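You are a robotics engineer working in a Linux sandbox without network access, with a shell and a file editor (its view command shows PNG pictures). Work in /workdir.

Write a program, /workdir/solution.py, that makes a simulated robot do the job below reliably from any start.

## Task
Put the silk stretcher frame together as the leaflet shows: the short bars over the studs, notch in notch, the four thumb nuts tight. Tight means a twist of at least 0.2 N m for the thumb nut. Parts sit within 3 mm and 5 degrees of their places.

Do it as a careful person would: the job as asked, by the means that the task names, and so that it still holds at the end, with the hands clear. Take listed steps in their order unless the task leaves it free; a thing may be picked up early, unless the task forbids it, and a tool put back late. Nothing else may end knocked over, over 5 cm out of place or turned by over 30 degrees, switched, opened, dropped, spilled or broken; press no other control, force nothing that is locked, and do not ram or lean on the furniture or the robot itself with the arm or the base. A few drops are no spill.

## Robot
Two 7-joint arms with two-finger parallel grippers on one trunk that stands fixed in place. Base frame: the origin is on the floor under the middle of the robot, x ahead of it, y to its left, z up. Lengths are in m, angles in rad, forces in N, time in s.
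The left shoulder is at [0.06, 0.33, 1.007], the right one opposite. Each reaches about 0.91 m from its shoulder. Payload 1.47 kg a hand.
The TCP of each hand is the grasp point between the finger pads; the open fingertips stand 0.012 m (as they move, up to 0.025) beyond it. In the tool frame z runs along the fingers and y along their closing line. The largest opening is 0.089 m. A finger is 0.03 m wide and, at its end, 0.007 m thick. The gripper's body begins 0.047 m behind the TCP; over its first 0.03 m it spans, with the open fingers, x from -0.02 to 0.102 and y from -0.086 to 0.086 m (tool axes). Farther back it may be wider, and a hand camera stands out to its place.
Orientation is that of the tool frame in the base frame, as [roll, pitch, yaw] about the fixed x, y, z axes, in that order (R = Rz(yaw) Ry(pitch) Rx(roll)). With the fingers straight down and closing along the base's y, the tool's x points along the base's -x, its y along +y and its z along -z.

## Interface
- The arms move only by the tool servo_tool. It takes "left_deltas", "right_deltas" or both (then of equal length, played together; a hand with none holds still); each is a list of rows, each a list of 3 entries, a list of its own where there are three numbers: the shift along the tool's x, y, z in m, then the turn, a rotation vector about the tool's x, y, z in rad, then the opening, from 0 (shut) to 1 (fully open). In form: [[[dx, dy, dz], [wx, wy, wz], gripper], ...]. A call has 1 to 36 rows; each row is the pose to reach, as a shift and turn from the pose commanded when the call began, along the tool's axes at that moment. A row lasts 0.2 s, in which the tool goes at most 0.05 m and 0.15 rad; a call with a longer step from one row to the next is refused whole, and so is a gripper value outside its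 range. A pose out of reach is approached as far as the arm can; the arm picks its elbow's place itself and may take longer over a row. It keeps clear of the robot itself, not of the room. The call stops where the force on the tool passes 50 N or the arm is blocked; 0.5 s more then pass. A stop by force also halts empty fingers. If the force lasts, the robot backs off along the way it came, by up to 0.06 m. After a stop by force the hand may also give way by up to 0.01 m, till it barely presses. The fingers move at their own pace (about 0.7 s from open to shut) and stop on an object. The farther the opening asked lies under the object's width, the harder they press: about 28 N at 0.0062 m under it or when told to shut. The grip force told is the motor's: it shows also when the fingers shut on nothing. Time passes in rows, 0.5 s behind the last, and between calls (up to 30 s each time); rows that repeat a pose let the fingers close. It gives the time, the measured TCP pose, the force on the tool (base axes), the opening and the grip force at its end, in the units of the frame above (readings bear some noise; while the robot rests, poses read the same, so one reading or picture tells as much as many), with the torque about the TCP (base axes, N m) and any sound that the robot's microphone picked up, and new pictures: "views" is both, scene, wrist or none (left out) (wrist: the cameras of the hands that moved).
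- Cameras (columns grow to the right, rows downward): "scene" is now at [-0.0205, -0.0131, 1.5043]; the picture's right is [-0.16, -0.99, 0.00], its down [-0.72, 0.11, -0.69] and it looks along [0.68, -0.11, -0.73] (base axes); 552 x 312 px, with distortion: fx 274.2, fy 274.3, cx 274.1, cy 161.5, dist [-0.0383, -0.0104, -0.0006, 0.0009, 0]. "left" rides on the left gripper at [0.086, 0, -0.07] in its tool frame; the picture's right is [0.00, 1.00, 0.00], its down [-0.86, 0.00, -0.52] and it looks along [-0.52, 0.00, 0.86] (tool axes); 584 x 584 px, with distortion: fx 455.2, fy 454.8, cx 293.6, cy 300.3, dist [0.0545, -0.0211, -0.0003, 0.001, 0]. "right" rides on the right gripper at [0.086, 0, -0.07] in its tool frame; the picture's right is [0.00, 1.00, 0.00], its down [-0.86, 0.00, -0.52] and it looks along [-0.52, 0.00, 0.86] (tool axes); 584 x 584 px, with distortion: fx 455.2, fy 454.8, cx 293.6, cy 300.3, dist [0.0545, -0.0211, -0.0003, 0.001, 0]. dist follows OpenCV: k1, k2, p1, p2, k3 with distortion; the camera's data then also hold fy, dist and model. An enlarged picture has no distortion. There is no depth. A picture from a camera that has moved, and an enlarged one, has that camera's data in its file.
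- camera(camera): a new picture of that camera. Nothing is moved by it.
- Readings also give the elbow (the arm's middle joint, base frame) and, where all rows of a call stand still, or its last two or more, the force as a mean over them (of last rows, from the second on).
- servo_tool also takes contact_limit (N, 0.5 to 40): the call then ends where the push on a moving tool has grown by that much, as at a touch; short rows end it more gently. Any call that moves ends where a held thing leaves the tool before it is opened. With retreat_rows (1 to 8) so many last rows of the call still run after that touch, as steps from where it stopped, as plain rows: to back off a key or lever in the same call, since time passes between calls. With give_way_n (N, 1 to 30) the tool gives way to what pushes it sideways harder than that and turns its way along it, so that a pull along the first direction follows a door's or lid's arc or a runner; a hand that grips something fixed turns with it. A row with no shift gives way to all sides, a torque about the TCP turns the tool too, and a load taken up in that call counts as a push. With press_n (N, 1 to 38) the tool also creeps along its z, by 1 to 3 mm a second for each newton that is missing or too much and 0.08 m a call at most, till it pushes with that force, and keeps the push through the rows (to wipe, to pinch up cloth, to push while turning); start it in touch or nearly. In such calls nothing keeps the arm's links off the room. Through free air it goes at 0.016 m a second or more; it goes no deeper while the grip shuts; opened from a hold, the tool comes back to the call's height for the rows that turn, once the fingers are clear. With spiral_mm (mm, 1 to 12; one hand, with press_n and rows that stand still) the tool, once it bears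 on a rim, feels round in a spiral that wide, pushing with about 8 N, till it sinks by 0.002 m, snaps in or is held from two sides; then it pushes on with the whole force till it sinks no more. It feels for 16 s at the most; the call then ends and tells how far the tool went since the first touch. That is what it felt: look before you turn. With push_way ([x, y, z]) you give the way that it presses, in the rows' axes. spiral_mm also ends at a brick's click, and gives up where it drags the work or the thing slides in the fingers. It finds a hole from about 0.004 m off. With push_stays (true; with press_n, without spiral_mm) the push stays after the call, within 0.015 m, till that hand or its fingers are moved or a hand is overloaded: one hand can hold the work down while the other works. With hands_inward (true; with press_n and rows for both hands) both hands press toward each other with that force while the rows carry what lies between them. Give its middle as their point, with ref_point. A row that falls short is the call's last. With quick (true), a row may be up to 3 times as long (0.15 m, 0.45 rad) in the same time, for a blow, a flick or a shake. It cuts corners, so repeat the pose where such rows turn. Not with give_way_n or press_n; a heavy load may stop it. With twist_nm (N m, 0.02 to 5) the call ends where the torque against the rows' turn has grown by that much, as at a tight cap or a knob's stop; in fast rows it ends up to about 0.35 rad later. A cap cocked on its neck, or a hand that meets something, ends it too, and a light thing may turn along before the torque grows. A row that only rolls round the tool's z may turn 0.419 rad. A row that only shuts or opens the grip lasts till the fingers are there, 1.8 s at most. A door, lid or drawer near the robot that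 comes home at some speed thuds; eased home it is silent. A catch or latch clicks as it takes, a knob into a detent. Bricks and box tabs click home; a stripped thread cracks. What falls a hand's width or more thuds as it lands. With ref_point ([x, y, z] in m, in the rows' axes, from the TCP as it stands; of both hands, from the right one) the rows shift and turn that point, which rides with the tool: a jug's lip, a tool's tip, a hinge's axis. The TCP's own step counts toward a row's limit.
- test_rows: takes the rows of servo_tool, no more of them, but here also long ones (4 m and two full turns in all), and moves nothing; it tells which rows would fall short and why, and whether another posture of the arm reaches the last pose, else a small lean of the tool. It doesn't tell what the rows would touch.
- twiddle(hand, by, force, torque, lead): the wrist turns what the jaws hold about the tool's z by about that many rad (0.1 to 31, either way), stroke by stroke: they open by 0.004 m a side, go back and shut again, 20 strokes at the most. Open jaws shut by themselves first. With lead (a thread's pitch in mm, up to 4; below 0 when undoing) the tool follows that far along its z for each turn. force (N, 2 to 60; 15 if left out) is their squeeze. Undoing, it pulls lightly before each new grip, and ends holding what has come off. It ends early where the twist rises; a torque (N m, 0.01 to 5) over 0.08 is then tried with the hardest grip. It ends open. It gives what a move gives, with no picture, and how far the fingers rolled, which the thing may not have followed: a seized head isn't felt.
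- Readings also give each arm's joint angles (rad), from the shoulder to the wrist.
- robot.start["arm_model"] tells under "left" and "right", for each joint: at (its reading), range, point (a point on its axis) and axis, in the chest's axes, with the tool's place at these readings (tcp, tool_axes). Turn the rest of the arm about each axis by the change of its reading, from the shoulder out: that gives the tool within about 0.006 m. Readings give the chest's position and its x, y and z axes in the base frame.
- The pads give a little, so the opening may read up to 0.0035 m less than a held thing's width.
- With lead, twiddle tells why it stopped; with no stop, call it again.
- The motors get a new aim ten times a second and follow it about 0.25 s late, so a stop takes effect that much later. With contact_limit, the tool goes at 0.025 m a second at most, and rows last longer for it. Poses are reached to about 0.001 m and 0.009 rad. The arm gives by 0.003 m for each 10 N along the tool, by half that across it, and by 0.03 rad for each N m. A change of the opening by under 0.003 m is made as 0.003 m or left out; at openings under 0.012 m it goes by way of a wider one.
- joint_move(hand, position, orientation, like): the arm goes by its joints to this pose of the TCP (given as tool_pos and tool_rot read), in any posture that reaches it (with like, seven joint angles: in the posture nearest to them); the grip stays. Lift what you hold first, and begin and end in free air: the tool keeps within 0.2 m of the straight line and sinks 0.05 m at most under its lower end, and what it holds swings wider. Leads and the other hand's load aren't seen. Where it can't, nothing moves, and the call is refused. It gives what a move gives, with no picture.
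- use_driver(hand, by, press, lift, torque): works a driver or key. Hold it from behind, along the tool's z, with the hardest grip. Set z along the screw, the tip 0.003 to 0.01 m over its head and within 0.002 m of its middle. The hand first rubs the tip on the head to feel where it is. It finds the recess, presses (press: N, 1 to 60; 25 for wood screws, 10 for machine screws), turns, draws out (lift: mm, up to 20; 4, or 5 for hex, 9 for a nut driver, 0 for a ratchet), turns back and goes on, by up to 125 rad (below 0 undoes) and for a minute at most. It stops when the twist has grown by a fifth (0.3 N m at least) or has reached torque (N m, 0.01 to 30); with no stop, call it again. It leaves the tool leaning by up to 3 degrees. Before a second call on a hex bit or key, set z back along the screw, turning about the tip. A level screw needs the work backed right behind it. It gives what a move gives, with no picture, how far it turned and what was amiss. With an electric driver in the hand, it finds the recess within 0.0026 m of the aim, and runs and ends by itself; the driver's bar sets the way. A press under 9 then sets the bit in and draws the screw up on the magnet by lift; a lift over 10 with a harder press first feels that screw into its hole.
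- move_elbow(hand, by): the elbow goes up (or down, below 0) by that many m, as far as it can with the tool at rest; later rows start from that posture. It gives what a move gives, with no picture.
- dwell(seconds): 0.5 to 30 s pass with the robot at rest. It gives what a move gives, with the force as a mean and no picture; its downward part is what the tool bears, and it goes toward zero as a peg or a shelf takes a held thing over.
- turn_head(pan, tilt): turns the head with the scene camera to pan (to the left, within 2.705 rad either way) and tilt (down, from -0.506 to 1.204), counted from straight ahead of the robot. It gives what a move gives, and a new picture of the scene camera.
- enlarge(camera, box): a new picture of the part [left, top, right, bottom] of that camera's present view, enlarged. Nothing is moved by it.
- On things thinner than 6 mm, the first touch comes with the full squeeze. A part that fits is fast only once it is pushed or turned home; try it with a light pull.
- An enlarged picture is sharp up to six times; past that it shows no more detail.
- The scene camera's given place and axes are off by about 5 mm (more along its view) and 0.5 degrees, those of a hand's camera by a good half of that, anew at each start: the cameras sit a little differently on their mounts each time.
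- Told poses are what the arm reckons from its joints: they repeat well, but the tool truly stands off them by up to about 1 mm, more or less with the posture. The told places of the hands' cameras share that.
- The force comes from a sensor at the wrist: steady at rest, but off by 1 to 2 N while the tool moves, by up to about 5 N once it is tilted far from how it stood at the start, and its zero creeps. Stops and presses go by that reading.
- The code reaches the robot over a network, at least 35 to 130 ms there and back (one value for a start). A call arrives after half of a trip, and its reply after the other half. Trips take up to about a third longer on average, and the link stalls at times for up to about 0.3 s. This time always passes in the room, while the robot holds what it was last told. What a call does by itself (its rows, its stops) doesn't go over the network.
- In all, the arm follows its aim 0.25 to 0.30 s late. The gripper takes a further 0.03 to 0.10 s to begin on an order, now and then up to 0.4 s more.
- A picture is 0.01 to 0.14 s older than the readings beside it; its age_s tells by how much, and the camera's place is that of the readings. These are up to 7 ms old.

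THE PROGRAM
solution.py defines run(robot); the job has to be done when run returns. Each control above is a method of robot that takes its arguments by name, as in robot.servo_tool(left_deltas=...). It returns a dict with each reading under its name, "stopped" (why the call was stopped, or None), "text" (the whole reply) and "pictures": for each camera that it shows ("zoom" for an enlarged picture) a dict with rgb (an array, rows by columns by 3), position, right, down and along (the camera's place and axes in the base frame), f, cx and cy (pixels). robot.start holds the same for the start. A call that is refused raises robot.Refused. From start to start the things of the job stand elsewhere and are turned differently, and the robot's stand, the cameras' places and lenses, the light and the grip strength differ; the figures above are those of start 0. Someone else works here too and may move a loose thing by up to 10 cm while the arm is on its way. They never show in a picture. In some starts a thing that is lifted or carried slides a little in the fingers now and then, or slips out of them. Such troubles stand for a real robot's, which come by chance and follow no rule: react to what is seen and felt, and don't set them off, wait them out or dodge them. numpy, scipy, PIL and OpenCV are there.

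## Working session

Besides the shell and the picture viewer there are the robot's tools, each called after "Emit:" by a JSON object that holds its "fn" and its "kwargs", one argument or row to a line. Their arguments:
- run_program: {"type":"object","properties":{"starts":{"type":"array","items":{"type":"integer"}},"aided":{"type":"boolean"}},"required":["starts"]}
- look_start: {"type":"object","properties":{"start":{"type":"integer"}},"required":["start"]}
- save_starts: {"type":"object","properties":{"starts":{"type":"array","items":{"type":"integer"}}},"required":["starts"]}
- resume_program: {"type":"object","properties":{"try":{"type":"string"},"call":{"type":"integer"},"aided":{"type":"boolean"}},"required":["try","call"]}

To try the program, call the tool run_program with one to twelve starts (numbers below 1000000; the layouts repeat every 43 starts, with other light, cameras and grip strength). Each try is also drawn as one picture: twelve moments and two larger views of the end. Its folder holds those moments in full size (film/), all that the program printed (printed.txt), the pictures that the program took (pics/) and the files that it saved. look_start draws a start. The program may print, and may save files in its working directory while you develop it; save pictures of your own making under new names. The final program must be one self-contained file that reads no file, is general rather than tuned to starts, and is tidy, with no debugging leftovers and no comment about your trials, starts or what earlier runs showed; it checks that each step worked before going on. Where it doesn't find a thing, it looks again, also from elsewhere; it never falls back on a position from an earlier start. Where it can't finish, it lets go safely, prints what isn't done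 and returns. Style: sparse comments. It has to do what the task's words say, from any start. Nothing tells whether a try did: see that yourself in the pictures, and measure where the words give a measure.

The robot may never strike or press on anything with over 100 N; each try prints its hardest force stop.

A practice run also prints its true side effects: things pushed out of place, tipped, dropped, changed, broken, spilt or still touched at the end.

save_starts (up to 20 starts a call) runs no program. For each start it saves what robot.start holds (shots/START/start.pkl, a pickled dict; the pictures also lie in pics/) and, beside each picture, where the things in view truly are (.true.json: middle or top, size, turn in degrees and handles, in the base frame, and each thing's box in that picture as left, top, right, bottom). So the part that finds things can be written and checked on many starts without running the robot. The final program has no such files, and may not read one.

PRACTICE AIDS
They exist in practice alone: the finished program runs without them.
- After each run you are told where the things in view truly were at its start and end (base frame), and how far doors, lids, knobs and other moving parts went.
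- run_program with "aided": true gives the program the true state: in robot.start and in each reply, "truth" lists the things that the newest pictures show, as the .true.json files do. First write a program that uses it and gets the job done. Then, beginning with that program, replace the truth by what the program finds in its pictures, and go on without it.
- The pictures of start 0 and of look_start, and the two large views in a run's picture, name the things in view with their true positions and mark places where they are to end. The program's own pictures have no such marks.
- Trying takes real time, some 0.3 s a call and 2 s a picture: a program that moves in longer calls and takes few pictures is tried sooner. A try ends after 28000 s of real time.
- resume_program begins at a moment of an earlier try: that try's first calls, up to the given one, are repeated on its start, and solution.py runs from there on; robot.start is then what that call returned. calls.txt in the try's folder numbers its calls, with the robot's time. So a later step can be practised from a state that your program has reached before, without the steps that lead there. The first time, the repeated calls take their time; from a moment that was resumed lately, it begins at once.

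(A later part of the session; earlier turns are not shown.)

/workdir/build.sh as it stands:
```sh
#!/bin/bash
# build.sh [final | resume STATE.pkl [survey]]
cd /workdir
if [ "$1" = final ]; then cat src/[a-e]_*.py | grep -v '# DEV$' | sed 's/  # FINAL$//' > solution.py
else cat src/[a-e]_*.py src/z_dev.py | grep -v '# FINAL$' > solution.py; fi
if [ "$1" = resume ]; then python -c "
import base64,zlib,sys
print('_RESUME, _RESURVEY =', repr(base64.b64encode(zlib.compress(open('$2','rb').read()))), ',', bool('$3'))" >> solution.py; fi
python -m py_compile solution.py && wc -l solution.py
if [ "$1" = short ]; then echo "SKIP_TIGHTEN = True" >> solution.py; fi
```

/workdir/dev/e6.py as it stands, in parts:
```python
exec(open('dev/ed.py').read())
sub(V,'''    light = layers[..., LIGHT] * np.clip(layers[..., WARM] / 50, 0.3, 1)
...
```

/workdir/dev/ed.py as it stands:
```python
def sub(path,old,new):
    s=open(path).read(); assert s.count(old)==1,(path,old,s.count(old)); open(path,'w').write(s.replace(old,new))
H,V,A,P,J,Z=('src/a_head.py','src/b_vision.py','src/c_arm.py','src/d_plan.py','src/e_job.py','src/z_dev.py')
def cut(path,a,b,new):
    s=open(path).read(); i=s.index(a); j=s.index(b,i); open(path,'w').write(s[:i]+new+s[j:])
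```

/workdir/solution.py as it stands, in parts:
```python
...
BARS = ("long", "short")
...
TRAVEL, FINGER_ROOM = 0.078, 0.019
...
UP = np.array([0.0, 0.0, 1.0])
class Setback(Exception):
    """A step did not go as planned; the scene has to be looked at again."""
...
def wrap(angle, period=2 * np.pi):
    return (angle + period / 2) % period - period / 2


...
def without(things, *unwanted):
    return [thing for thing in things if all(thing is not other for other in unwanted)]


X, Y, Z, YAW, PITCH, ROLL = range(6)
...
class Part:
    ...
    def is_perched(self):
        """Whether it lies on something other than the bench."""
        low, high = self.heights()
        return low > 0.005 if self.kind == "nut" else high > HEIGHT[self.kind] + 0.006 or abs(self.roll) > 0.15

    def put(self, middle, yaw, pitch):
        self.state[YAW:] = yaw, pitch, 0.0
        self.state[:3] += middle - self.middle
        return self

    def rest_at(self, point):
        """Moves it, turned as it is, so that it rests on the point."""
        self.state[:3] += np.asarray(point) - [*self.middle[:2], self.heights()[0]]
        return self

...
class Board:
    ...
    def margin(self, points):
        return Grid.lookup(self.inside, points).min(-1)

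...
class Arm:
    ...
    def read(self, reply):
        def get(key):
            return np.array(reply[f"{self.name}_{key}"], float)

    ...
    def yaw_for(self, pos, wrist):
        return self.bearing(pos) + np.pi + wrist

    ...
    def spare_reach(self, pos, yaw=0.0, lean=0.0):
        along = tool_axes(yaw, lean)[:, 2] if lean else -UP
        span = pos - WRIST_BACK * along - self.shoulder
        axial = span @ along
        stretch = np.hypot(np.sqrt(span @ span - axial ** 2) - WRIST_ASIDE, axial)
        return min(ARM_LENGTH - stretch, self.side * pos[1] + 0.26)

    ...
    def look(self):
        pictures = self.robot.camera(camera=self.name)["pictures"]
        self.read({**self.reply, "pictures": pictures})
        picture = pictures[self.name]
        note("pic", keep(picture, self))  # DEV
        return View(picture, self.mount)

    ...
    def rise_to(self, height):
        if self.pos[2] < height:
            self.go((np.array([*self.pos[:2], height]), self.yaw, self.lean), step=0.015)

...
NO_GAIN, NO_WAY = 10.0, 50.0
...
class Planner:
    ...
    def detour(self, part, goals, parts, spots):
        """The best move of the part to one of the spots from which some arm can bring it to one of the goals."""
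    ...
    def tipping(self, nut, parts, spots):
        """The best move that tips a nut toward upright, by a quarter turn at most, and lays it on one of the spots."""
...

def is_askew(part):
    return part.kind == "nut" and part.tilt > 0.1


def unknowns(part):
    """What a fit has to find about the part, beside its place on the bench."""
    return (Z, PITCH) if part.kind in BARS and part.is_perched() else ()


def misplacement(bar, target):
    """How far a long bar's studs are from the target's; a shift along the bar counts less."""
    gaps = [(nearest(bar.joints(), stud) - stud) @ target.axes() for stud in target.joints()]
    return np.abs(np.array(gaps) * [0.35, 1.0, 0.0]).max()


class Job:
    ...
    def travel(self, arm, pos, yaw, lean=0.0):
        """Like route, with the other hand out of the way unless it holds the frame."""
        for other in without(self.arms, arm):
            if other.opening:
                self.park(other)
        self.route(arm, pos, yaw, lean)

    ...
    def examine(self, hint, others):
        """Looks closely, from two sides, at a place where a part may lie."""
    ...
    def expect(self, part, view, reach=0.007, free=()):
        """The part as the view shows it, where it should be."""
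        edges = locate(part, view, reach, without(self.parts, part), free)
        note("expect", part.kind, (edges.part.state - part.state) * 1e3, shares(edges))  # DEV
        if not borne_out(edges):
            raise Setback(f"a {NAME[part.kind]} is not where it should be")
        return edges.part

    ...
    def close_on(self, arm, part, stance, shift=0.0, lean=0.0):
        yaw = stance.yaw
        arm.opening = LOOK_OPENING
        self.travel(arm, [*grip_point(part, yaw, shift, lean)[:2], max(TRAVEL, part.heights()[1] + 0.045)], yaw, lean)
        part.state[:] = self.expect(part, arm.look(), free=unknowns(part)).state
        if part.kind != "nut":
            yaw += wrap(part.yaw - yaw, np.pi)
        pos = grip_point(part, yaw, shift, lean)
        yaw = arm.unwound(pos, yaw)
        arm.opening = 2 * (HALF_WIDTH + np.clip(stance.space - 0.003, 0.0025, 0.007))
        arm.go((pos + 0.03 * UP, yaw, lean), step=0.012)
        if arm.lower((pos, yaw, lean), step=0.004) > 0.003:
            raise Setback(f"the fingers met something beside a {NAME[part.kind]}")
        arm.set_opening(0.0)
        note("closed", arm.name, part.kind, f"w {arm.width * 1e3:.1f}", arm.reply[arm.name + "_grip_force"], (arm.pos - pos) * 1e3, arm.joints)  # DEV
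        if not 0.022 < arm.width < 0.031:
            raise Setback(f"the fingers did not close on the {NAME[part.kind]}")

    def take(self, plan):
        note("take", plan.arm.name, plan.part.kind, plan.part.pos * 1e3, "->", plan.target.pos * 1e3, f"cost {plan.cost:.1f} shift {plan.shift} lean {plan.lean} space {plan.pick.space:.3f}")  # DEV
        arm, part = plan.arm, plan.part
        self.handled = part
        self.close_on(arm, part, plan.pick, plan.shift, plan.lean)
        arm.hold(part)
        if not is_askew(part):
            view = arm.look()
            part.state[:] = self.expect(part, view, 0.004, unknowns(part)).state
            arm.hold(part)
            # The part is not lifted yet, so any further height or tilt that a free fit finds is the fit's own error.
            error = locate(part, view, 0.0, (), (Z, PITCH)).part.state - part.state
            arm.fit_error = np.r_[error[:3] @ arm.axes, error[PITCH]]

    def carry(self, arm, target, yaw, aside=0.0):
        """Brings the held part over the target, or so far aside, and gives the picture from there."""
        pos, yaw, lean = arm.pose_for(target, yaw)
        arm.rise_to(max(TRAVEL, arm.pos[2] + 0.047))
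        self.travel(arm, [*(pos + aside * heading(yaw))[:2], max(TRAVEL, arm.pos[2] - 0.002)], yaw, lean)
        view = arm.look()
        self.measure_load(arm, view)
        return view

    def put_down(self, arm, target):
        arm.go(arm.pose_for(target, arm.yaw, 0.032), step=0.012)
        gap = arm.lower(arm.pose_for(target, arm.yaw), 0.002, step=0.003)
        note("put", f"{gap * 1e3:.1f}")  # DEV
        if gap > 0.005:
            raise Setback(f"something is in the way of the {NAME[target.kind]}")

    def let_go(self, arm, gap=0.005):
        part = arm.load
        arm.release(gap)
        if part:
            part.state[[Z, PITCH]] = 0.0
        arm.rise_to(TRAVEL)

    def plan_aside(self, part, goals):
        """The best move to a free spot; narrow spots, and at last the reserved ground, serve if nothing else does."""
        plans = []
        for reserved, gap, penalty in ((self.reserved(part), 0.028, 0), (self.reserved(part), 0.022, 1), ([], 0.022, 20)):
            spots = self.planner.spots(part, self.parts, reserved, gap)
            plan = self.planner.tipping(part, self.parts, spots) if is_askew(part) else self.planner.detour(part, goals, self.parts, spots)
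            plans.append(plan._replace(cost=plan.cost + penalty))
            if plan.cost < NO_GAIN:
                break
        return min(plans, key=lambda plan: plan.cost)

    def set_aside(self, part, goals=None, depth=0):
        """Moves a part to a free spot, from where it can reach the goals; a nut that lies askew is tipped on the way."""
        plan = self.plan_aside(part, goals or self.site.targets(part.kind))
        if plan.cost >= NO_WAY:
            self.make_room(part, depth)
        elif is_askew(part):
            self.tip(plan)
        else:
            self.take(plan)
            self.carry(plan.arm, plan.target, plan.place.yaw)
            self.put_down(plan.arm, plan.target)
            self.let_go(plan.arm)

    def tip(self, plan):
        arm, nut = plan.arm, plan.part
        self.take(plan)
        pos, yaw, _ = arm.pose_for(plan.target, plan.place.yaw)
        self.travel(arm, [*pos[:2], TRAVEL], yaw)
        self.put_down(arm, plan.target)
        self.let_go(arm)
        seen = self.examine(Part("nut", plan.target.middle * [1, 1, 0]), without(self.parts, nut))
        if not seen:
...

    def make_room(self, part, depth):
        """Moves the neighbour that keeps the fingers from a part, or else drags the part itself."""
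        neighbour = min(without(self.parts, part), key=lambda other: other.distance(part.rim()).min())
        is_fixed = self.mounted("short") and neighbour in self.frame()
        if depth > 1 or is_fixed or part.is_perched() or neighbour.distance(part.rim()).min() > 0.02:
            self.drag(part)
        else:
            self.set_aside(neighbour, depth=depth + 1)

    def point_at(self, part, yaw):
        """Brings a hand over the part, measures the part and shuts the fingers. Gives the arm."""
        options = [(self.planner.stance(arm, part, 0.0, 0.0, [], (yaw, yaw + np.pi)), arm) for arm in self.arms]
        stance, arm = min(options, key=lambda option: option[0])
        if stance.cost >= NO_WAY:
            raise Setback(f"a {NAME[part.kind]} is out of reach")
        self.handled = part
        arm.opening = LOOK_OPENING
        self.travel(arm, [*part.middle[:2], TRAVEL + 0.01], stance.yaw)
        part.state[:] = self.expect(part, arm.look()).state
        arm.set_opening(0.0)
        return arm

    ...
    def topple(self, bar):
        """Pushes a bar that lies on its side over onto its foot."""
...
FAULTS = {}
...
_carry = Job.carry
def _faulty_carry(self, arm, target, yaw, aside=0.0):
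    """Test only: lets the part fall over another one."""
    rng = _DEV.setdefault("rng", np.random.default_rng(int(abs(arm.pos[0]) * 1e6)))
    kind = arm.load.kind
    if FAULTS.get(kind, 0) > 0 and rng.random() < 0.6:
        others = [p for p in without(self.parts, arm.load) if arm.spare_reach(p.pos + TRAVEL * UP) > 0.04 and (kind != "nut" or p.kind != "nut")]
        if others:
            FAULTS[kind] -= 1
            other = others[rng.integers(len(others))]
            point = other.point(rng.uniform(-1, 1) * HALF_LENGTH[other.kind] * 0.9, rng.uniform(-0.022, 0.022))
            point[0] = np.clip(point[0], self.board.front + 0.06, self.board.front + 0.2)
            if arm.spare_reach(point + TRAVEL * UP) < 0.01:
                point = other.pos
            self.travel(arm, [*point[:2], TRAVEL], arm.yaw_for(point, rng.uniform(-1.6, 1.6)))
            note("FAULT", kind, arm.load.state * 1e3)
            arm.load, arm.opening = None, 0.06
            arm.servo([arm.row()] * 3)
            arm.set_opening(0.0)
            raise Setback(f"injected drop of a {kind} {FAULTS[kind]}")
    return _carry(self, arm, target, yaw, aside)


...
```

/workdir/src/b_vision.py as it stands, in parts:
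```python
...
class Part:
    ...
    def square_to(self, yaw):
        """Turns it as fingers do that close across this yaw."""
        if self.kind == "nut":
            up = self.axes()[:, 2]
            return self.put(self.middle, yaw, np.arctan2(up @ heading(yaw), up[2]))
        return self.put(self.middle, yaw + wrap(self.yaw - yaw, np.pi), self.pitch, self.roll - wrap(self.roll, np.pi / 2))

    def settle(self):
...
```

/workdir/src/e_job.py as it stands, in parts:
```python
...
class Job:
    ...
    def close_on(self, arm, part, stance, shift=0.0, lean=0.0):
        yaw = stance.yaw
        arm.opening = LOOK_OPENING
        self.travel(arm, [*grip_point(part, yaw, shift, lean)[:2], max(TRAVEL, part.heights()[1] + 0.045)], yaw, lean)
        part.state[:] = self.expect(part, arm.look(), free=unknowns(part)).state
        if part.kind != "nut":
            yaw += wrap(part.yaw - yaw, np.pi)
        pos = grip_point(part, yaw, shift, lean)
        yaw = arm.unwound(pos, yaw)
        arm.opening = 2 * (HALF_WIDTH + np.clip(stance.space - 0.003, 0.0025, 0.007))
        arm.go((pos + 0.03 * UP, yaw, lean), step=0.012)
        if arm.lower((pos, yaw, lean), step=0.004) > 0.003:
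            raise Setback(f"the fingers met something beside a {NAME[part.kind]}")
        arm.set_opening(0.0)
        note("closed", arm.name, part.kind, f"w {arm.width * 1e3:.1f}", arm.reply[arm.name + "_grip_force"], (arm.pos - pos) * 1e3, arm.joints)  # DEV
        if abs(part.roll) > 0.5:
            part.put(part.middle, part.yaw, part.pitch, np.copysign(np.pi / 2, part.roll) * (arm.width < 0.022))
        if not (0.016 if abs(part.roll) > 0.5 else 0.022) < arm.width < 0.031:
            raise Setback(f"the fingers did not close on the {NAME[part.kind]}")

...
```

Emit:
{"fn": "resume_program", "kwargs": {
  "try": "024_start1",
  "call": 216,
  "aided": true
}}

```text
start 1: the program ran to its end; ended at 723 s after 142 calls; force stops 0; side effects: none; picture: runs/029_start1/film.png
truly, at the start (base frame, m): long frame bar middle [0.686, -0.105, 0.914], turned -95.0 degrees; long frame bar middle [0.613, -0.085, 0.914], turned -87.0 degrees; short frame bar middle [0.617, 0.207, 0.909], turned 108.0 degrees; short frame bar middle [0.644, -0.324, 0.909], turned 2.0 degrees; thumb nut middle [0.5, 0.174, 0.907], turned -137.0 degrees; thumb nut middle [0.542, -0.384, 0.907], turned 165.0 degrees; thumb nut middle [0.517, 0.035, 0.907], turned 10.0 degrees; thumb nut middle [0.539, -0.043, 0.907], turned -19.0 degrees
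truly, at the end (base frame, m): long frame bar middle [0.495, -0.069, 0.914], turned -90.0 degrees; long frame bar middle [0.625, -0.07, 0.914], turned -90.0 degrees; short frame bar middle [0.617, 0.207, 0.909], turned 108.0 degrees; short frame bar middle [0.545, -0.341, 0.914], turned -13.0 degrees; thumb nut middle [0.5, 0.174, 0.907], turned -137.0 degrees; thumb nut middle [0.548, -0.386, 0.907], turned -175.0 degrees; thumb nut middle [0.551, 0.24, 0.907], turned 8.0 degrees; thumb nut middle [0.53, -0.27, 0.907], turned -57.0 degrees
  return _methods._mean(a, axis=axis, dtype=dtype,
  ret = ret.dtype.type(ret / rcount)
Setback: a short bar is not where it should be.
Setback: a short bar is not where it should be.
Setback: a short bar is not where it should be.
Setback: a short bar is not where it should be.
Setback: a short bar is not where it should be.
Setback: a short bar is not where it should be.
Not done. Left are short bars to seat: 2, thumb nuts to put on: 4, thumb nuts to tighten: 4.
```

```bash
cd /workdir && cat /tmp/c.txt; echo; grep -vE " pic | mark|truth|closed|feel" runs/029_start1/notes.txt | cut -c1-200 | head -14
```

```text
start24 llnnnnss 3; start23 llnnnns 1; start22 llnnnnss 0; start21 llnnnnss 2; start19 llnnnnss 1; start18 llnnnnss 2; start17 llnnnnss 1; start16 llnnnnss 0; start15 llnnnnss 2; start14 llnnnnss 0; start13 llnnnnss 2; start12 llnnnnss 1; start9 llnnnnss 2; start8 llnnnnss 0; start7 llnnnnss 0; start6 llnnnnss 0; start4 llnnnnss 2; start3 llnnnnss 0; start11 llnnnnss 1; start1 llnnnnss 2; start34 llnnnnss 4; start33 llnnnnss 0; start31 llnnnnss 0; start27 llnnnnss 0; start2 llnnnnss 0; start10 llnnnnss 1; start5 llnnnnss 0; start0 llnnnnss 0; 
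 453.9 c231 made out short [  542.4   -355.47    13.97  -232.81     1.59 -1526.59] 1.5265865612366594 0.9791666666666666
 453.9 c231 survey 4 8 l[626, -71, 0, 4714, 0, 0] n[500, 175, 0, 40, 0, 0] n[548, -387, 0, 0, 0, 0] n[551, 240, 0, 2883, 0, 0] s[617, 207, 0, -1261, 0, 0] l[495, -70, 0, 4710, 0, 0] n[531, -271, 0, -1
 453.9 c231 take right short [ 542.4  -355.47   13.97] -> [ 610. -330.    0.] cost 1.3 shift 0.025 lean 0.0 space 0.013
 462.3 c233 expect short [-0.65 -0.03 -2.32  2.1  22.52  0.  ] 1.00/1.00/1.00/1.00/-/1.00
 467.2 c237 expect short [-0.05 -0.14  0.73 -0.69  2.41  0.  ] 0.89/0.84/0.00/0.00/0.00/-
 467.2 c237 SETBACK a short bar is not where it should be
 502.8 c254 made out short [  542.89  -355.62    13.15  -232.3     -1.1  -1533.92] 1.5339172325485824 0.9861111111111112
 502.8 c254 survey 4 8 l[626, -71, 0, 4714, 0, 0] n[500, 175, 0, 40, 0, 0] n[548, -387, 0, 0, 0, 0] n[551, 240, 0, 2883, 0, 0] s[617, 207, 0, -1262, 0, 0] l[496, -70, 0, 4710, 0, 0] n[531, -271, 0, -1
 502.8 c254 take right short [ 542.89 -355.62   13.15] -> [ 610. -330.    0.] cost 1.3 shift 0.025 lean 0.0 space 0.013
 511.7 c256 expect short [-1.07  0.55 -1.14  1.75 23.79  0.  ] 1.00/1.00/1.00/1.00/-/1.00
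 516.3 c260 expect short [0.08 0.37 0.2  0.24 2.69 0.  ] 0.85/0.83/0.00/0.00/0.00/-
 516.3 c260 SETBACK a short bar is not where it should be
 551.8 c277 made out short [  542.87  -354.43    13.57  -231.65     0.44 -1533.07] 1.5330652883341889 0.9895833333333333
 551.8 c277 survey 4 8 l[625, -71, 0, 4714, 0, 0] n[500, 175, 0, 40, 0, 0] n[548, -387, 0, 0, 0, 0] n[551, 240, 0, 2883, 0, 0] s[617, 207, 0, -1262, 0, 0] l[495, -70, 0, 4710, 0, 0] n[531, -271, 0, -1
```

```bash
cd /workdir && cat > dev/e7.py <<'EOF'
exec(open('dev/ed.py').read())
cut(J,'def is_askew(part)','def misplacement','''def is_askew(part):
    """Whether it has to be turned over before it can be used."""
    return part.tilt > 0.1 if part.kind == "nut" else abs(part.roll) > 0.5


''')
sub(J,'self.expect(part, arm.look(), free=unknowns(part)).state','self.expect(part, arm.look()).state')
sub(J,'''        if abs(part.roll) > 0.5:
            part.put(part.middle, part.yaw, part.pitch, np.copysign(np.pi / 2, part.roll) * (arm.width < 0.022))
        if not (0.016 if abs(part.roll) > 0.5 else 0.022) < arm.width < 0.031:
''','''        if part.kind in BARS and is_askew(part):
            part.put(part.middle, part.yaw, part.pitch, np.copysign(np.pi / 2, part.roll) * (arm.width < 0.022))
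        if not (0.016 if part.roll else 0.022) < arm.width < 0.031:
''')
sub(J,'self.expect(part, view, 0.004, unknowns(part)).state','self.expect(part, view, 0.004, (Z, PITCH) if part.kind in BARS and part.is_perched() else ()).state')
sub(J,'''        arm.rise_to(max(TRAVEL, arm.pos[2] + 0.047))
''','''        arm.rise_to(max(TRAVEL, arm.pos[2] + 0.047))
        if is_askew(arm.load):
            return self.travel(arm, [*pos[:2], TRAVEL], yaw)
''')
sub(J,'''            plan = self.planner.tipping(part, self.parts, spots) if is_askew(part) else self.planner.detour(part, goals, self.parts, spots)
''','''            if part.kind == "nut" and is_askew(part):
                plan = self.planner.tipping(part, self.parts, spots)
            else:
                plan = self.planner.detour(part, goals, self.parts, spots)
''')
cut(J,'''        if plan.cost >= NO_WAY:
            self.make_room''','''    def make_room''','''        if plan.cost >= NO_WAY:
            return self.make_room(part, depth)
        arm, spot = plan.arm, plan.target
        self.take(plan)
        was_askew = is_askew(part)
        spot.put(spot.middle, spot.yaw, spot.pitch, part.roll).rest_at(spot.middle)
        self.carry(arm, spot, plan.place.yaw)
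        self.put_down(arm, spot)
        self.let_go(arm)
        if was_askew and part.kind in BARS:
            self.topple(part)
        elif was_askew:
            seen = self.examine(Part("nut", spot.middle * [1, 1, 0]), without(self.parts, part))
            if not seen:
                raise Setback("a thumb nut has rolled away")
            part.state[:] = seen.state

''')
sub(Z,'if FAULTS.get(kind, 0) > 0 and','if FAULTS.get(kind, 0) > 0 and not is_askew(arm.load) and')
sub(Z,'''            if arm.spare_reach(point + TRAVEL * UP) < 0.01:
                point = other.pos
''','''            if arm.spare_reach(point + TRAVEL * UP) < 0.01:
                point = other.pos
            if self.board.margin(point[None]) < 0.06:
                FAULTS[kind] += 1
                return _carry(self, arm, target, yaw, aside)
''')
sub(Z,'''            self.travel(arm, [*point[:2], TRAVEL], arm.yaw_for(point, rng.uniform(-1.6, 1.6)))
''','''            yaw = arm.yaw_for(point, rng.uniform(-1.6, 1.6))
            if kind != "nut" and other.kind != "nut" and rng.random() < 0.6:
                yaw += wrap(other.yaw + rng.uniform(-0.15, 0.15) - yaw, np.pi)
            self.travel(arm, [*point[:2], TRAVEL], yaw)
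''')
EOF
python dev/e7.py; ./build.sh resume runs/024_start1/state_216.pkl survey && echo "SKIP_TIGHTEN = True" >> solution.py
```

```text
1906 solution.py
```

Emit:
{"fn": "resume_program", "kwargs": {
  "try": "024_start1",
  "call": 216,
  "aided": true
}}

```text
start 1: the program ran to its end; ended at 775 s after 180 calls; force stops 0; side effects: none; picture: runs/030_start1/film.png
truly, at the start (base frame, m): long frame bar middle [0.686, -0.105, 0.914], turned -95.0 degrees; long frame bar middle [0.613, -0.085, 0.914], turned -87.0 degrees; short frame bar middle [0.617, 0.207, 0.909], turned 108.0 degrees; short frame bar middle [0.644, -0.324, 0.909], turned 2.0 degrees; thumb nut middle [0.5, 0.174, 0.907], turned -137.0 degrees; thumb nut middle [0.542, -0.384, 0.907], turned 165.0 degrees; thumb nut middle [0.517, 0.035, 0.907], turned 10.0 degrees; thumb nut middle [0.539, -0.043, 0.907], turned -19.0 degrees
truly, at the end (base frame, m): long frame bar middle [0.495, -0.069, 0.914], turned -90.0 degrees; long frame bar middle [0.625, -0.07, 0.914], turned -90.0 degrees; short frame bar middle [0.617, 0.207, 0.909], turned 108.0 degrees; short frame bar middle [0.596, -0.329, 0.914], turned 0.0 degrees; thumb nut middle [0.5, 0.174, 0.907], turned -137.0 degrees; thumb nut middle [0.548, -0.386, 0.907], turned -175.0 degrees; thumb nut middle [0.551, 0.24, 0.907], turned 8.0 degrees; thumb nut middle [0.53, -0.27, 0.907], turned -57.0 degrees
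  return _methods._mean(a, axis=axis, dtype=dtype,
  ret = ret.dtype.type(ret / rcount)
Setback: a short bar is not where it should be.
Setback: a short bar is not where it should be.
Setback: a short bar is not where it should be.
Setback: a short bar is not where it should be.
Setback: a short bar is not where it should be.
Setback: a short bar is not where it should be.
Not done. Left are short bars to seat: 2, thumb nuts to put on: 4, thumb nuts to tighten: 4.
```

```bash
cd /workdir && grep -vE " pic | mark|truth|closed|feel" runs/030_start1/notes.txt | cut -c1-200 | head -12; cat /tmp/a.txt
```

```text
 454.1 c231 made out short [  542.48  -355.98    13.39  -231.8     -0.98 -1533.23] 1.5332301808390483 0.9826388888888891
 454.1 c231 survey 4 8 l[626, -71, 0, 4713, 0, 0] n[500, 175, 0, 40, 0, 0] n[548, -387, 0, 0, 0, 0] n[551, 240, 0, 2883, 0, 0] s[617, 207, 0, -1262, 0, 0] l[495, -70, 0, 4710, 0, 0] n[531, -271, 0, -1
 454.1 c231 take right short [ 542.48 -355.98   13.39] -> [ 610. -330.    0.] cost 1.3 shift 0.025 lean 0.0 space 0.013
 462.8 c233 expect short [-0.04  0.26  0.   -1.06  0.    0.  ] 1.00/1.00/0.88/1.00/-/1.00
 475.3 c240 put -0.6
 478.8 c244 expect short [ 0.84  0.31  0.   -6.29  0.    0.  ] 1.00/0.77/0.00/0.33/0.00/0.00
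 478.8 c244 SETBACK a short bar is not where it should be
 512.2 c260 made out short [  610.99  -338.3     13.13    -0.15    -1.53 -1534.41] 1.5344114573720697 0.9895833333333333
 512.2 c260 survey 4 8 l[626, -71, 0, 4713, 0, 0] n[500, 175, 0, 40, 0, 0] n[548, -387, 0, 0, 0, 0] n[551, 240, 0, 2883, 0, 0] s[617, 207, 0, -1261, 0, 0] l[496, -70, 0, 4710, 0, 0] n[531, -271, 0, -1
 512.2 c260 take right short [ 610.99 -338.3    13.13] -> [ 595. -330.    0.] cost 0.6 shift 0 lean 0.0 space 0.045
 520.8 c262 expect short [-0.89  0.11  0.   -0.24  0.    0.  ] 1.00/1.00/0.67/0.50/0.75/1.00
 532.7 c269 put -0.5
```

```bash
cd /workdir && cat > dev/e8.py <<'EOF'
exec(open('dev/ed.py').read())
sub(V,'''        return self.put(self.middle, yaw + wrap(self.yaw - yaw, np.pi), self.pitch, self.roll - wrap(self.roll, np.pi / 2))
''','''        way, face = np.sign(np.cos(self.yaw - yaw)), round(self.roll / (np.pi / 2)) * np.pi / 2
        return self.put(self.middle, yaw + wrap(self.yaw - yaw, np.pi), way * self.pitch, way * face)
''')
EOF
python dev/e8.py; ./build.sh resume runs/024_start1/state_216.pkl survey && echo "SKIP_TIGHTEN = True" >> solution.py
```

```text
1907 solution.py
```

Emit:
{"fn": "resume_program", "kwargs": {
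  "try": "024_start1",
  "call": 216,
  "aided": true
}}

```text
start 1: the program ran to its end; ended at 748 s after 183 calls; force stops 0; side effects: none; picture: runs/031_start1/film.png
truly, at the start (base frame, m): long frame bar middle [0.686, -0.105, 0.914], turned -95.0 degrees; long frame bar middle [0.613, -0.085, 0.914], turned -87.0 degrees; short frame bar middle [0.617, 0.207, 0.909], turned 108.0 degrees; short frame bar middle [0.644, -0.324, 0.909], turned 2.0 degrees; thumb nut middle [0.5, 0.174, 0.907], turned -137.0 degrees; thumb nut middle [0.542, -0.384, 0.907], turned 165.0 degrees; thumb nut middle [0.517, 0.035, 0.907], turned 10.0 degrees; thumb nut middle [0.539, -0.043, 0.907], turned -19.0 degrees
truly, at the end (base frame, m): long frame bar middle [0.495, -0.071, 0.914], turned -90.0 degrees; long frame bar middle [0.625, -0.071, 0.914], turned -90.0 degrees; short frame bar middle [0.559, 0.044, 0.909], turned -180.0 degrees; short frame bar middle [0.56, -0.186, 0.909], turned 0.0 degrees; thumb nut middle [0.494, 0.044, 0.931], turned 129.0 degrees; thumb nut middle [0.625, -0.186, 0.931], turned 114.0 degrees; thumb nut middle [0.624, 0.044, 0.931], turned -90.0 degrees; thumb nut middle [0.495, -0.186, 0.931], turned -136.0 degrees
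  return _methods._mean(a, axis=axis, dtype=dtype,
  ret = ret.dtype.type(ret / rcount)
Setback: the thumb nut slipped out of the fingers.
Not done. Left are thumb nuts to tighten: 4.
```

```bash
cd /workdir && grep -vE " pic | mark|truth|closed|feel" runs/031_start1/notes.txt | cut -c1-200 | head -10; cat /tmp/a.txt
```

```text
 453.7 c231 made out short [  542.84  -355.73    13.35  -231.91    -1.79 -1532.84] 1.5328436314817495 0.9965277777777779
 453.7 c231 survey 4 8 l[625, -71, 0, 4713, 0, 0] n[500, 175, 0, 40, 0, 0] n[548, -387, 0, 0, 0, 0] n[551, 240, 0, 2883, 0, 0] s[617, 207, 0, -1262, 0, 0] l[495, -70, 0, 4710, 0, 0] n[531, -271, 0, -1
 453.7 c231 take right short [ 542.84 -355.73   13.35] -> [ 610. -330.    0.] cost 1.3 shift 0.025 lean 0.0 space 0.013
 461.9 c233 expect short [-0.68 -0.03  0.   -0.87  0.    0.  ] 1.00/1.00/1.00/1.00/-/1.00
 474.3 c240 put -0.3
 477.8 c244 expect short [ 0.31 -0.38  0.   -0.16  0.    0.  ] 1.00/1.00/1.00/1.00/1.00/0.50
 486.0 c248 toppled right [ 610.58 -339.19   14.   3144.65    0.   1570.8 ] [  0.25 -36.97   0.44]
 518.9 c264 made out short [ 610.7  -358.22   -0.43    3.56   -0.64  -13.36] 0.013377608836232298 0.9791666666666667
 518.9 c264 survey 4 8 l[626, -71, 0, 4714, 0, 0] n[500, 175, 0, 40, 0, 0] n[548, -387, 0, 0, 0, 0] n[551, 240, 0, 2883, 0, 0] s[617, 207, 0, -1262, 0, 0] l[496, -70, 0, 4710, 0, 0] n[531, -271, 0, -1
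 526.4 c266 expect long [-0.27  0.78  0.   -0.08  0.    0.  ] 1.00/1.00/1.00/0.97/1.00/1.00
```

```bash
cd /workdir && cp -r src dev/src_v4 && ./build.sh short && echo 'FAULTS = {"long": 2, "short": 2, "nut": 1}' >> solution.py
```

```text
1906 solution.py
```

Emit:
{"fn": "run_program", "kwargs": {
  "starts": [25,26,29,30,32,35,36,37,38,39],
  "aided": true
}}

```text
start 25: the program ran to its end; ended at 962 s after 464 calls; force stops 0; side effects: frame nut on the floor; picture: runs/032_start25/film.png
truly, at the start (base frame, m): long frame bar middle [0.563, -0.152, 0.914], turned -93.0 degrees; long frame bar middle [0.49, -0.101, 0.914], turned -99.0 degrees; short frame bar middle [0.423, 0.196, 0.909], turned -79.0 degrees; short frame bar middle [0.507, -0.34, 0.909], turned 5.0 degrees; thumb nut middle [0.416, -0.005, 0.907], turned 100.0 degrees; thumb nut middle [0.476, -0.421, 0.907], turned -11.0 degrees; thumb nut middle [0.594, 0.194, 0.907], turned -129.0 degrees; thumb nut middle [0.391, -0.173, 0.907], turned -115.0 degrees
truly, at the end (base frame, m): long frame bar middle [0.393, 0.184, 0.914], turned -90.0 degrees; long frame bar middle [0.523, 0.183, 0.914], turned -90.0 degrees; short frame bar middle [0.458, 0.299, 0.909], turned 0.0 degrees; short frame bar middle [0.459, 0.069, 0.909], turned 0.0 degrees; thumb nut middle [0.415, -0.006, 0.907], turned 101.0 degrees; thumb nut middle [0.476, -0.421, 0.907], turned -11.0 degrees; thumb nut middle [0.391, -0.172, 0.907], turned -114.0 degrees
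Setback: injected drop of a short 1.
Setback: injected drop of a short 0.
Setback: injected drop of a nut 0.
Setback: the thumb nut slipped out of the fingers.
Setback: not all parts are to be seen.
Setback: not all parts are to be seen.
Setback: not all parts are to be seen.
Setback: not all parts are to be seen.
Setback: not all parts are to be seen.
Setback: not all parts are to be seen.
Not done. Left are thumb nuts to put on: 4, thumb nuts to tighten: 4.

start 26: the program ran to its end; ended at 866 s after 439 calls; force stops 0; side effects: none; picture: runs/032_start26/film.png
truly, at the start (base frame, m): long frame bar middle [0.593, -0.059, 0.914], turned 87.0 degrees; long frame bar middle [0.502, 0.031, 0.914], turned -94.0 degrees; short frame bar middle [0.589, 0.249, 0.909], turned -94.0 degrees; short frame bar middle [0.419, -0.075, 0.909], turned 102.0 degrees; thumb nut middle [0.427, 0.196, 0.907], turned 176.0 degrees; thumb nut middle [0.472, -0.283, 0.907], turned -69.0 degrees; thumb nut middle [0.397, 0.112, 0.907], turned 34.0 degrees; thumb nut middle [0.415, -0.335, 0.907], turned 137.0 degrees; frame leaflet middle [0.749, -0.1, 1.02], turned -90.0 degrees
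truly, at the end (base frame, m): long frame bar middle [0.536, -0.08, 0.914], turned 90.0 degrees; long frame bar middle [0.406, -0.08, 0.914], turned -90.0 degrees; short frame bar middle [0.47, -0.195, 0.909], turned 180.0 degrees; short frame bar middle [0.472, 0.035, 0.909], turned -180.0 degrees; thumb nut middle [0.406, -0.195, 0.931], turned 59.0 degrees; thumb nut middle [0.535, -0.195, 0.931], turned 142.0 degrees; thumb nut middle [0.536, 0.035, 0.931], turned -51.0 degrees; thumb nut middle [0.407, 0.035, 0.931], turned 80.0 degrees
Setback: injected drop of a short 1.
Setback: injected drop of a short 0.
Setback: the short bar slipped out of the fingers.
Setback: injected drop of a nut 0.
Setback: the thumb nut slipped out of the fingers.
Setback: the thumb nut slipped out of the fingers.
Not done. Left are thumb nuts to tighten: 4.

start 29: the program ran to its end; ended at 923 s after 410 calls; force stops 0; side effects: none; picture: runs/032_start29/film.png
truly, at the start (base frame, m): long frame bar middle [0.552, -0.048, 0.914], turned -98.0 degrees; long frame bar middle [0.479, -0.025, 0.914], turned 91.0 degrees; short frame bar middle [0.518, 0.178, 0.909], turned 5.0 degrees; short frame bar middle [0.398, -0.125, 0.909], turned -74.0 degrees; thumb nut middle [0.41, 0.262, 0.907], turned -33.0 degrees; thumb nut middle [0.479, -0.252, 0.907], turned 1.0 degrees; thumb nut middle [0.585, 0.293, 0.907], turned 163.0 degrees; thumb nut middle [0.589, -0.311, 0.907], turned -166.0 degrees; frame leaflet middle [0.749, -0.1, 1.02], turned -90.0 degrees
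truly, at the end (base frame, m): long frame bar middle [0.554, -0.048, 0.914], turned -97.0 degrees; long frame bar middle [0.478, -0.025, 0.914], turned 91.0 degrees; short frame bar middle [0.518, 0.178, 0.909], turned 5.0 degrees; short frame bar middle [0.512, -0.142, 0.917], turned -93.0 degrees; thumb nut middle [0.41, 0.262, 0.907], turned -33.0 degrees; thumb nut middle [0.479, -0.252, 0.907], turned 1.0 degrees; thumb nut middle [0.585, 0.293, 0.907], turned 163.0 degrees; thumb nut middle [0.589, -0.311, 0.907], turned -166.0 degrees
Setback: a short bar is not where it should be.
Setback: injected drop of a short 1.
Setback: not all parts are to be seen.
Setback: not all parts are to be seen.
Setback: not all parts are to be seen.
Setback: not all parts are to be seen.
Setback: not all parts are to be seen.
Setback: not all parts are to be seen.
Not done. Left are short bars to seat: 2, thumb nuts to put on: 4, thumb nuts to tighten: 4.

start 30: the program ran to its end; ended at 1423 s after 705 calls; force stops 0; side effects: none; picture: runs/032_start30/film.png
truly, at the start (base frame, m): long frame bar middle [0.527, -0.036, 0.914], turned -96.0 degrees; long frame bar middle [0.443, 0.026, 0.914], turned -98.0 degrees; short frame bar middle [0.442, 0.322, 0.909], turned 34.0 degrees; short frame bar middle [0.455, -0.25, 0.909], turned -13.0 degrees; thumb nut middle [0.372, 0.027, 0.907], turned -94.0 degrees; thumb nut middle [0.339, -0.04, 0.907], turned -97.0 degrees; thumb nut middle [0.374, 0.078, 0.907], turned 43.0 degrees; thumb nut middle [0.564, -0.326, 0.907], turned 89.0 degrees; frame leaflet middle [0.699, -0.1, 1.02], turned -90.0 degrees
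truly, at the end (base frame, m): long frame bar middle [0.356, -0.159, 0.914], turned -90.0 degrees; long frame bar middle [0.485, -0.157, 0.914], turned -90.0 degrees; short frame bar middle [0.42, -0.273, 0.909], turned -179.0 degrees; short frame bar middle [0.421, -0.043, 0.909], turned -179.0 degrees; thumb nut middle [0.486, -0.042, 0.931], turned -152.0 degrees; thumb nut middle [0.484, -0.272, 0.931], turned 78.0 degrees; thumb nut middle [0.356, -0.044, 0.931], turned -43.0 degrees; thumb nut middle [0.355, -0.274, 0.931], turned 8.0 degrees
Setback: injected drop of a nut 0.
Setback: injected drop of a short 1.
Setback: injected drop of a long 1.
Setback: injected drop of a long 0.
Setback: the long bar slipped out of the fingers.
Setback: injected drop of a short 0.
Setback: the short bar slipped out of the fingers.
Setback: the long bar slipped out of the fingers.
Setback: a long bar is not where it should be.
Setback: a long bar is not where it should be.
Not done. Left are thumb nuts to tighten: 4.

start 32: the program ran to its end; ended at 1563 s after 730 calls; force stops 0; side effects: none; picture: runs/032_start32/film.png
truly, at the start (base frame, m): long frame bar middle [0.514, -0.007, 0.914], turned 93.0 degrees; long frame bar middle [0.449, -0.124, 0.914], turned 94.0 degrees; short frame bar middle [0.412, 0.171, 0.909], turned 96.0 degrees; short frame bar middle [0.386, -0.333, 0.909], turned -89.0 degrees; thumb nut middle [0.337, -0.011, 0.907], turned 128.0 degrees; thumb nut middle [0.446, -0.338, 0.907], turned 56.0 degrees; thumb nut middle [0.536, 0.189, 0.907], turned -148.0 degrees; thumb nut middle [0.329, -0.338, 0.907], turned -137.0 degrees; frame leaflet middle [0.699, -0.2, 1.02], turned -90.0 degrees
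truly, at the end (base frame, m): long frame bar middle [0.356, -0.001, 0.914], turned 90.0 degrees; long frame bar middle [0.301, -0.025, 0.912], turned 91.0 degrees; short frame bar middle [0.449, 0.284, 0.909], turned 90.0 degrees; short frame bar middle [0.386, -0.333, 0.909], turned -89.0 degrees; thumb nut middle [0.475, 0.195, 0.907], turned 158.0 degrees; thumb nut middle [0.446, -0.338, 0.907], turned 56.0 degrees; thumb nut middle [0.536, 0.189, 0.907], turned -148.0 degrees; thumb nut middle [0.329, -0.338, 0.907], turned -137.0 degrees
Setback: injected drop of a short 1.
Setback: parts are left lying on each other.
Setback: injected drop of a long 1.
Setback: not all parts are to be seen.
Setback: not all parts are to be seen.
Setback: not all parts are to be seen.
Setback: not all parts are to be seen.
Setback: not all parts are to be seen.
Setback: not all parts are to be seen.
Not done. Left are short bars to seat: 2, thumb nuts to put on: 4, thumb nuts to tighten: 4.

start 35: the program ran to its end; ended at 729 s after 408 calls; force stops 0; side effects: none; picture: runs/032_start35/film.png
truly, at the start (base frame, m): long frame bar middle [0.593, -0.205, 0.914], turned -95.0 degrees; long frame bar middle [0.504, -0.219, 0.914], turned -91.0 degrees; short frame bar middle [0.511, -0.012, 0.909], turned 6.0 degrees; short frame bar middle [0.483, -0.445, 0.909], turned 176.0 degrees; thumb nut middle [0.363, 0.032, 0.907], turned -87.0 degrees; thumb nut middle [0.423, -0.299, 0.907], turned -106.0 degrees; thumb nut middle [0.454, 0.08, 0.907], turned 109.0 degrees; thumb nut middle [0.378, -0.14, 0.907], turned 178.0 degrees
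truly, at the end (base frame, m): long frame bar middle [0.392, -0.229, 0.914], turned -90.0 degrees; long frame bar middle [0.522, -0.231, 0.914], turned -90.0 degrees; short frame bar middle [0.457, -0.115, 0.909], turned 0.0 degrees; short frame bar middle [0.457, -0.345, 0.909], turned 180.0 degrees; thumb nut middle [0.392, -0.114, 0.931], turned 165.0 degrees; thumb nut middle [0.522, -0.346, 0.931], turned 160.0 degrees; thumb nut middle [0.392, -0.344, 0.931], turned -21.0 degrees; thumb nut middle [0.523, -0.116, 0.931], turned -17.0 degrees
Setback: injected drop of a nut 0.
Setback: injected drop of a long 1.
Setback: injected drop of a long 0.
Setback: the short bar slipped out of the fingers.
Setback: a thumb nut is not where it should be.
Setback: the thumb nut slipped out of the fingers.
Not done. Left are thumb nuts to tighten: 4.

start 36: the program ran to its end; ended at 1091 s after 497 calls; force stops 0; side effects: none; picture: runs/032_start36/film.png
truly, at the start (base frame, m): long frame bar middle [0.65, -0.122, 0.914], turned -103.0 degrees; long frame bar middle [0.571, -0.107, 0.914], turned -89.0 degrees; short frame bar middle [0.588, 0.085, 0.909], turned 0.0 degrees; short frame bar middle [0.587, -0.386, 0.909], turned 27.0 degrees; thumb nut middle [0.651, 0.288, 0.907], turned -84.0 degrees; thumb nut middle [0.498, -0.076, 0.907], turned -94.0 degrees; thumb nut middle [0.703, 0.161, 0.907], turned 59.0 degrees; thumb nut middle [0.496, -0.162, 0.907], turned 40.0 degrees
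truly, at the end (base frame, m): 
Setback: the thumb nut slipped out of the fingers.
Setback: the thumb nut slipped out of the fingers.
Setback: injected drop of a long 1.
Setback: injected drop of a long 0.
Setback: injected drop of a short 1.
Setback: not all parts are to be seen.
Setback: not all parts are to be seen.
Setback: not all parts are to be seen.
Setback: not all parts are to be seen.
Setback: not all parts are to be seen.
Setback: not all parts are to be seen.
Not done. Left are short bars to seat: 1, thumb nuts to put on: 4, thumb nuts to tighten: 4.

start 37: the program ran to its end; ended at 792 s after 416 calls; force stops 0; side effects: none; picture: runs/032_start37/film.png
truly, at the start (base frame, m): long frame bar middle [0.542, -0.165, 0.914], turned -87.0 degrees; long frame bar middle [0.465, -0.194, 0.914], turned 87.0 degrees; short frame bar middle [0.494, 0.031, 0.909], turned -6.0 degrees; short frame bar middle [0.529, -0.379, 0.909], turned 1.0 degrees; thumb nut middle [0.433, 0.162, 0.907], turned 37.0 degrees; thumb nut middle [0.397, -0.401, 0.907], turned -13.0 degrees; thumb nut middle [0.443, 0.103, 0.907], turned -62.0 degrees; thumb nut middle [0.531, -0.448, 0.907], turned 104.0 degrees
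truly, at the end (base frame, m): long frame bar middle [0.537, -0.163, 0.914], turned -90.0 degrees; long frame bar middle [0.407, -0.164, 0.914], turned 90.0 degrees; short frame bar middle [0.473, -0.049, 0.909], turned 0.0 degrees; short frame bar middle [0.471, -0.278, 0.909], turned 0.0 degrees; thumb nut middle [0.408, -0.049, 0.931], turned -66.0 degrees; thumb nut middle [0.407, -0.279, 0.931], turned -74.0 degrees; thumb nut middle [0.537, -0.278, 0.931], turned 168.0 degrees; thumb nut middle [0.538, -0.048, 0.931], turned 19.0 degrees
Setback: injected drop of a short 1.
Setback: the fingers did not close on the short bar.
Setback: the fingers did not close on the short bar.
Setback: a short bar is not where it should be.
Setback: the short bar slipped out of the fingers.
Setback: the short bar slipped out of the fingers.
Setback: injected drop of a nut 0.
Not done. Left are thumb nuts to tighten: 4.

start 38: the program ran to its end; ended at 1428 s after 639 calls; force stops 0; side effects: none; picture: runs/032_start38/film.png
truly, at the start (base frame, m): long frame bar middle [0.657, -0.157, 0.914], turned -87.0 degrees; long frame bar middle [0.589, -0.213, 0.914], turned -85.0 degrees; short frame bar middle [0.612, 0.263, 0.909], turned -160.0 degrees; short frame bar middle [0.502, -0.357, 0.909], turned -86.0 degrees; thumb nut middle [0.569, 0.066, 0.907], turned 98.0 degrees; thumb nut middle [0.629, -0.407, 0.907], turned 97.0 degrees; thumb nut middle [0.663, 0.134, 0.907], turned 61.0 degrees; thumb nut middle [0.52, -0.092, 0.907], turned -48.0 degrees
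truly, at the end (base frame, m): long frame bar middle [0.636, -0.048, 0.914], turned -90.0 degrees; long frame bar middle [0.707, -0.118, 0.915], turned 106.0 degrees; short frame bar middle [0.612, 0.263, 0.909], turned -160.0 degrees; short frame bar middle [0.502, -0.357, 0.909], turned -86.0 degrees; thumb nut middle [0.63, 0.233, 0.912], turned -169.0 degrees; thumb nut middle [0.629, -0.407, 0.907], turned 97.0 degrees; thumb nut middle [0.663, 0.134, 0.907], turned 61.0 degrees; thumb nut middle [0.506, 0.151, 0.907], turned -31.0 degrees
Setback: injected drop of a nut 0.
Setback: injected drop of a long 1.
Setback: a long bar is not where it should be.
Setback: a long bar is not where it should be.
Setback: a long bar is not where it should be.
Setback: a long bar is not where it should be.
Setback: not all parts are to be seen.
Setback: a long bar is not where it should be.
Setback: not all parts are to be seen.
Setback: not all parts are to be seen.
Setback: not all parts are to be seen.
Setback: a long bar is not where it should be.
Not done. Left are short bars to seat: 2, thumb nuts to put on: 4, thumb nuts to tighten: 4.

start 39: the program ran to its end; ended at 895 s after 458 calls; force stops 0; side effects: none; picture: runs/032_start39/film.png
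truly, at the start (base frame, m): long frame bar middle [0.625, -0.169, 0.914], turned -90.0 degrees; long frame bar middle [0.468, -0.117, 0.914], turned 77.0 degrees; short frame bar middle [0.656, 0.166, 0.909], turned 90.0 degrees; short frame bar middle [0.52, -0.4, 0.909], turned 3.0 degrees; thumb nut middle [0.583, 0.033, 0.907], turned 157.0 degrees; thumb nut middle [0.529, -0.313, 0.907], turned -157.0 degrees; thumb nut middle [0.578, 0.089, 0.907], turned -164.0 degrees; thumb nut middle [0.502, -0.468, 0.907], turned -129.0 degrees
truly, at the end (base frame, m): long frame bar middle [0.586, -0.102, 0.914], turned -90.0 degrees; long frame bar middle [0.456, -0.101, 0.914], turned 90.0 degrees; short frame bar middle [0.521, 0.014, 0.909], turned 180.0 degrees; short frame bar middle [0.522, -0.216, 0.909], turned 0.0 degrees; thumb nut middle [0.586, 0.013, 0.931], turned 71.0 degrees; thumb nut middle [0.586, -0.217, 0.931], turned 147.0 degrees; thumb nut middle [0.456, 0.014, 0.931], turned -42.0 degrees; thumb nut middle [0.456, -0.216, 0.931], turned 177.0 degrees
Setback: injected drop of a short 1.
Setback: injected drop of a short 0.
Setback: injected drop of a nut 0.
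Setback: something is in the way of the thumb nut.
Setback: something is in the way of the thumb nut.
Setback: something is in the way of the thumb nut.
Not done. Left are thumb nuts to tighten: 4.
```

```bash
cd /workdir; cat /tmp/a.txt; f() { grep -vE " pic | mark|feel|twist|slide|pair" runs/032_start$1/notes.txt | sed -E 's/ n\[[^]]*\]//g; s/ +/ /g' | awk -v a=$2 -v b=$3 '$1>=a && $1<=b' | cut -c1-${4:-210}; }; grep -E "SETBACK" runs/032_start25/notes.txt | head -5; declare -f f > dev/f.sh; t=$(grep "slipped" runs/032_start25/notes.txt | head -1 | awk '{print int($1)}'); f 25 $((t-80)) $((t+3)) 330
```

```text
  90.2 c46 SETBACK injected drop of a short 1
 292.1 c153 SETBACK injected drop of a short 0
 463.9 c251 SETBACK injected drop of a nut 0
 518.8 c275 SETBACK the thumb nut slipped out of the fingers
 579.0 c303 SETBACK not all parts are to be seen
 441.2 c240 expect short [-0.35 0.27 0.16 1. 2.51 0. ] 1.00/1.00/1.00/-/-/-
 441.2 c240 take left nut [594.07 193.49 0. ] -> [523.39 298.06 23.5 ] cost 0.6 shift 0 lean 0.0 space 0.032
 448.3 c243 expect nut [-0.11 0.02 0. 0. 0. 0. ] 1.00/1.00
 453.7 c246 closed left nut w 25.2 28.0 [-0.12 0.07 -0.36] [-0.21 0.34 0.52 1.76 -0.18 1.09 -2.24]
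 453.7 c247 expect nut [0.55 0.13 0. 0. 0. 0. ] 0.84/1.00
 461.1 c249 FAULT nut [ 399.4 128.23 48.8 2947.6 0. 0. ]
 463.9 c251 SETBACK injected drop of a nut 0
 503.1 c268 made out nut [401.1 127.57 17.03 0. -15.39 -2.99] 0.015675060873458848 1.0
 503.1 c268 survey 4 8 l[523, 183, 0, 1576, 0, 0] s[459, 68, 0, 3137, 0, 0] l[393, 183, 0, 1576, 0, 0] s[458, 298, 0, 3136, 0, 0]
 503.1 c268 truth l[393, 184, 14]y-90t0 l[523, 183, 14]y-90t0 s[458, 299, 9]y0t0 s[459, 69, 9]y0t0 t[415, -6, 7]y101t0 t[476, -421, 7]y-11t0 t[400, 128, 25]y15t0 t[391, -172, 7]y-114t0
 503.1 c268 take left nut [400.94 127.6 17.03] -> [450. 135. 0.] cost 0.1 shift 0 lean 0.0 space 0.018
 512.1 c270 expect nut [-1.05 0.29 0. 0. 0. 0. ] 1.00/1.00
 516.9 c273 closed left nut w 26.8 27.9 [-0.35 0.39 -0.2 ] [-0.12 -0.28 0.62 2.34 0.19 1.04 -0.14]
 516.9 c274 expect nut [-0.3 0.34 0. 0. 0. 0. ] 0.98/1.00
 516.9 c275 STOPPED stopped in row 5 (left hand): the held thing left the tool; the commanded pose is now the measured one
 518.8 c275 SETBACK the thumb nut slipped out of the fingers
 518.8 c276 SOUND heard: thud, thud
```

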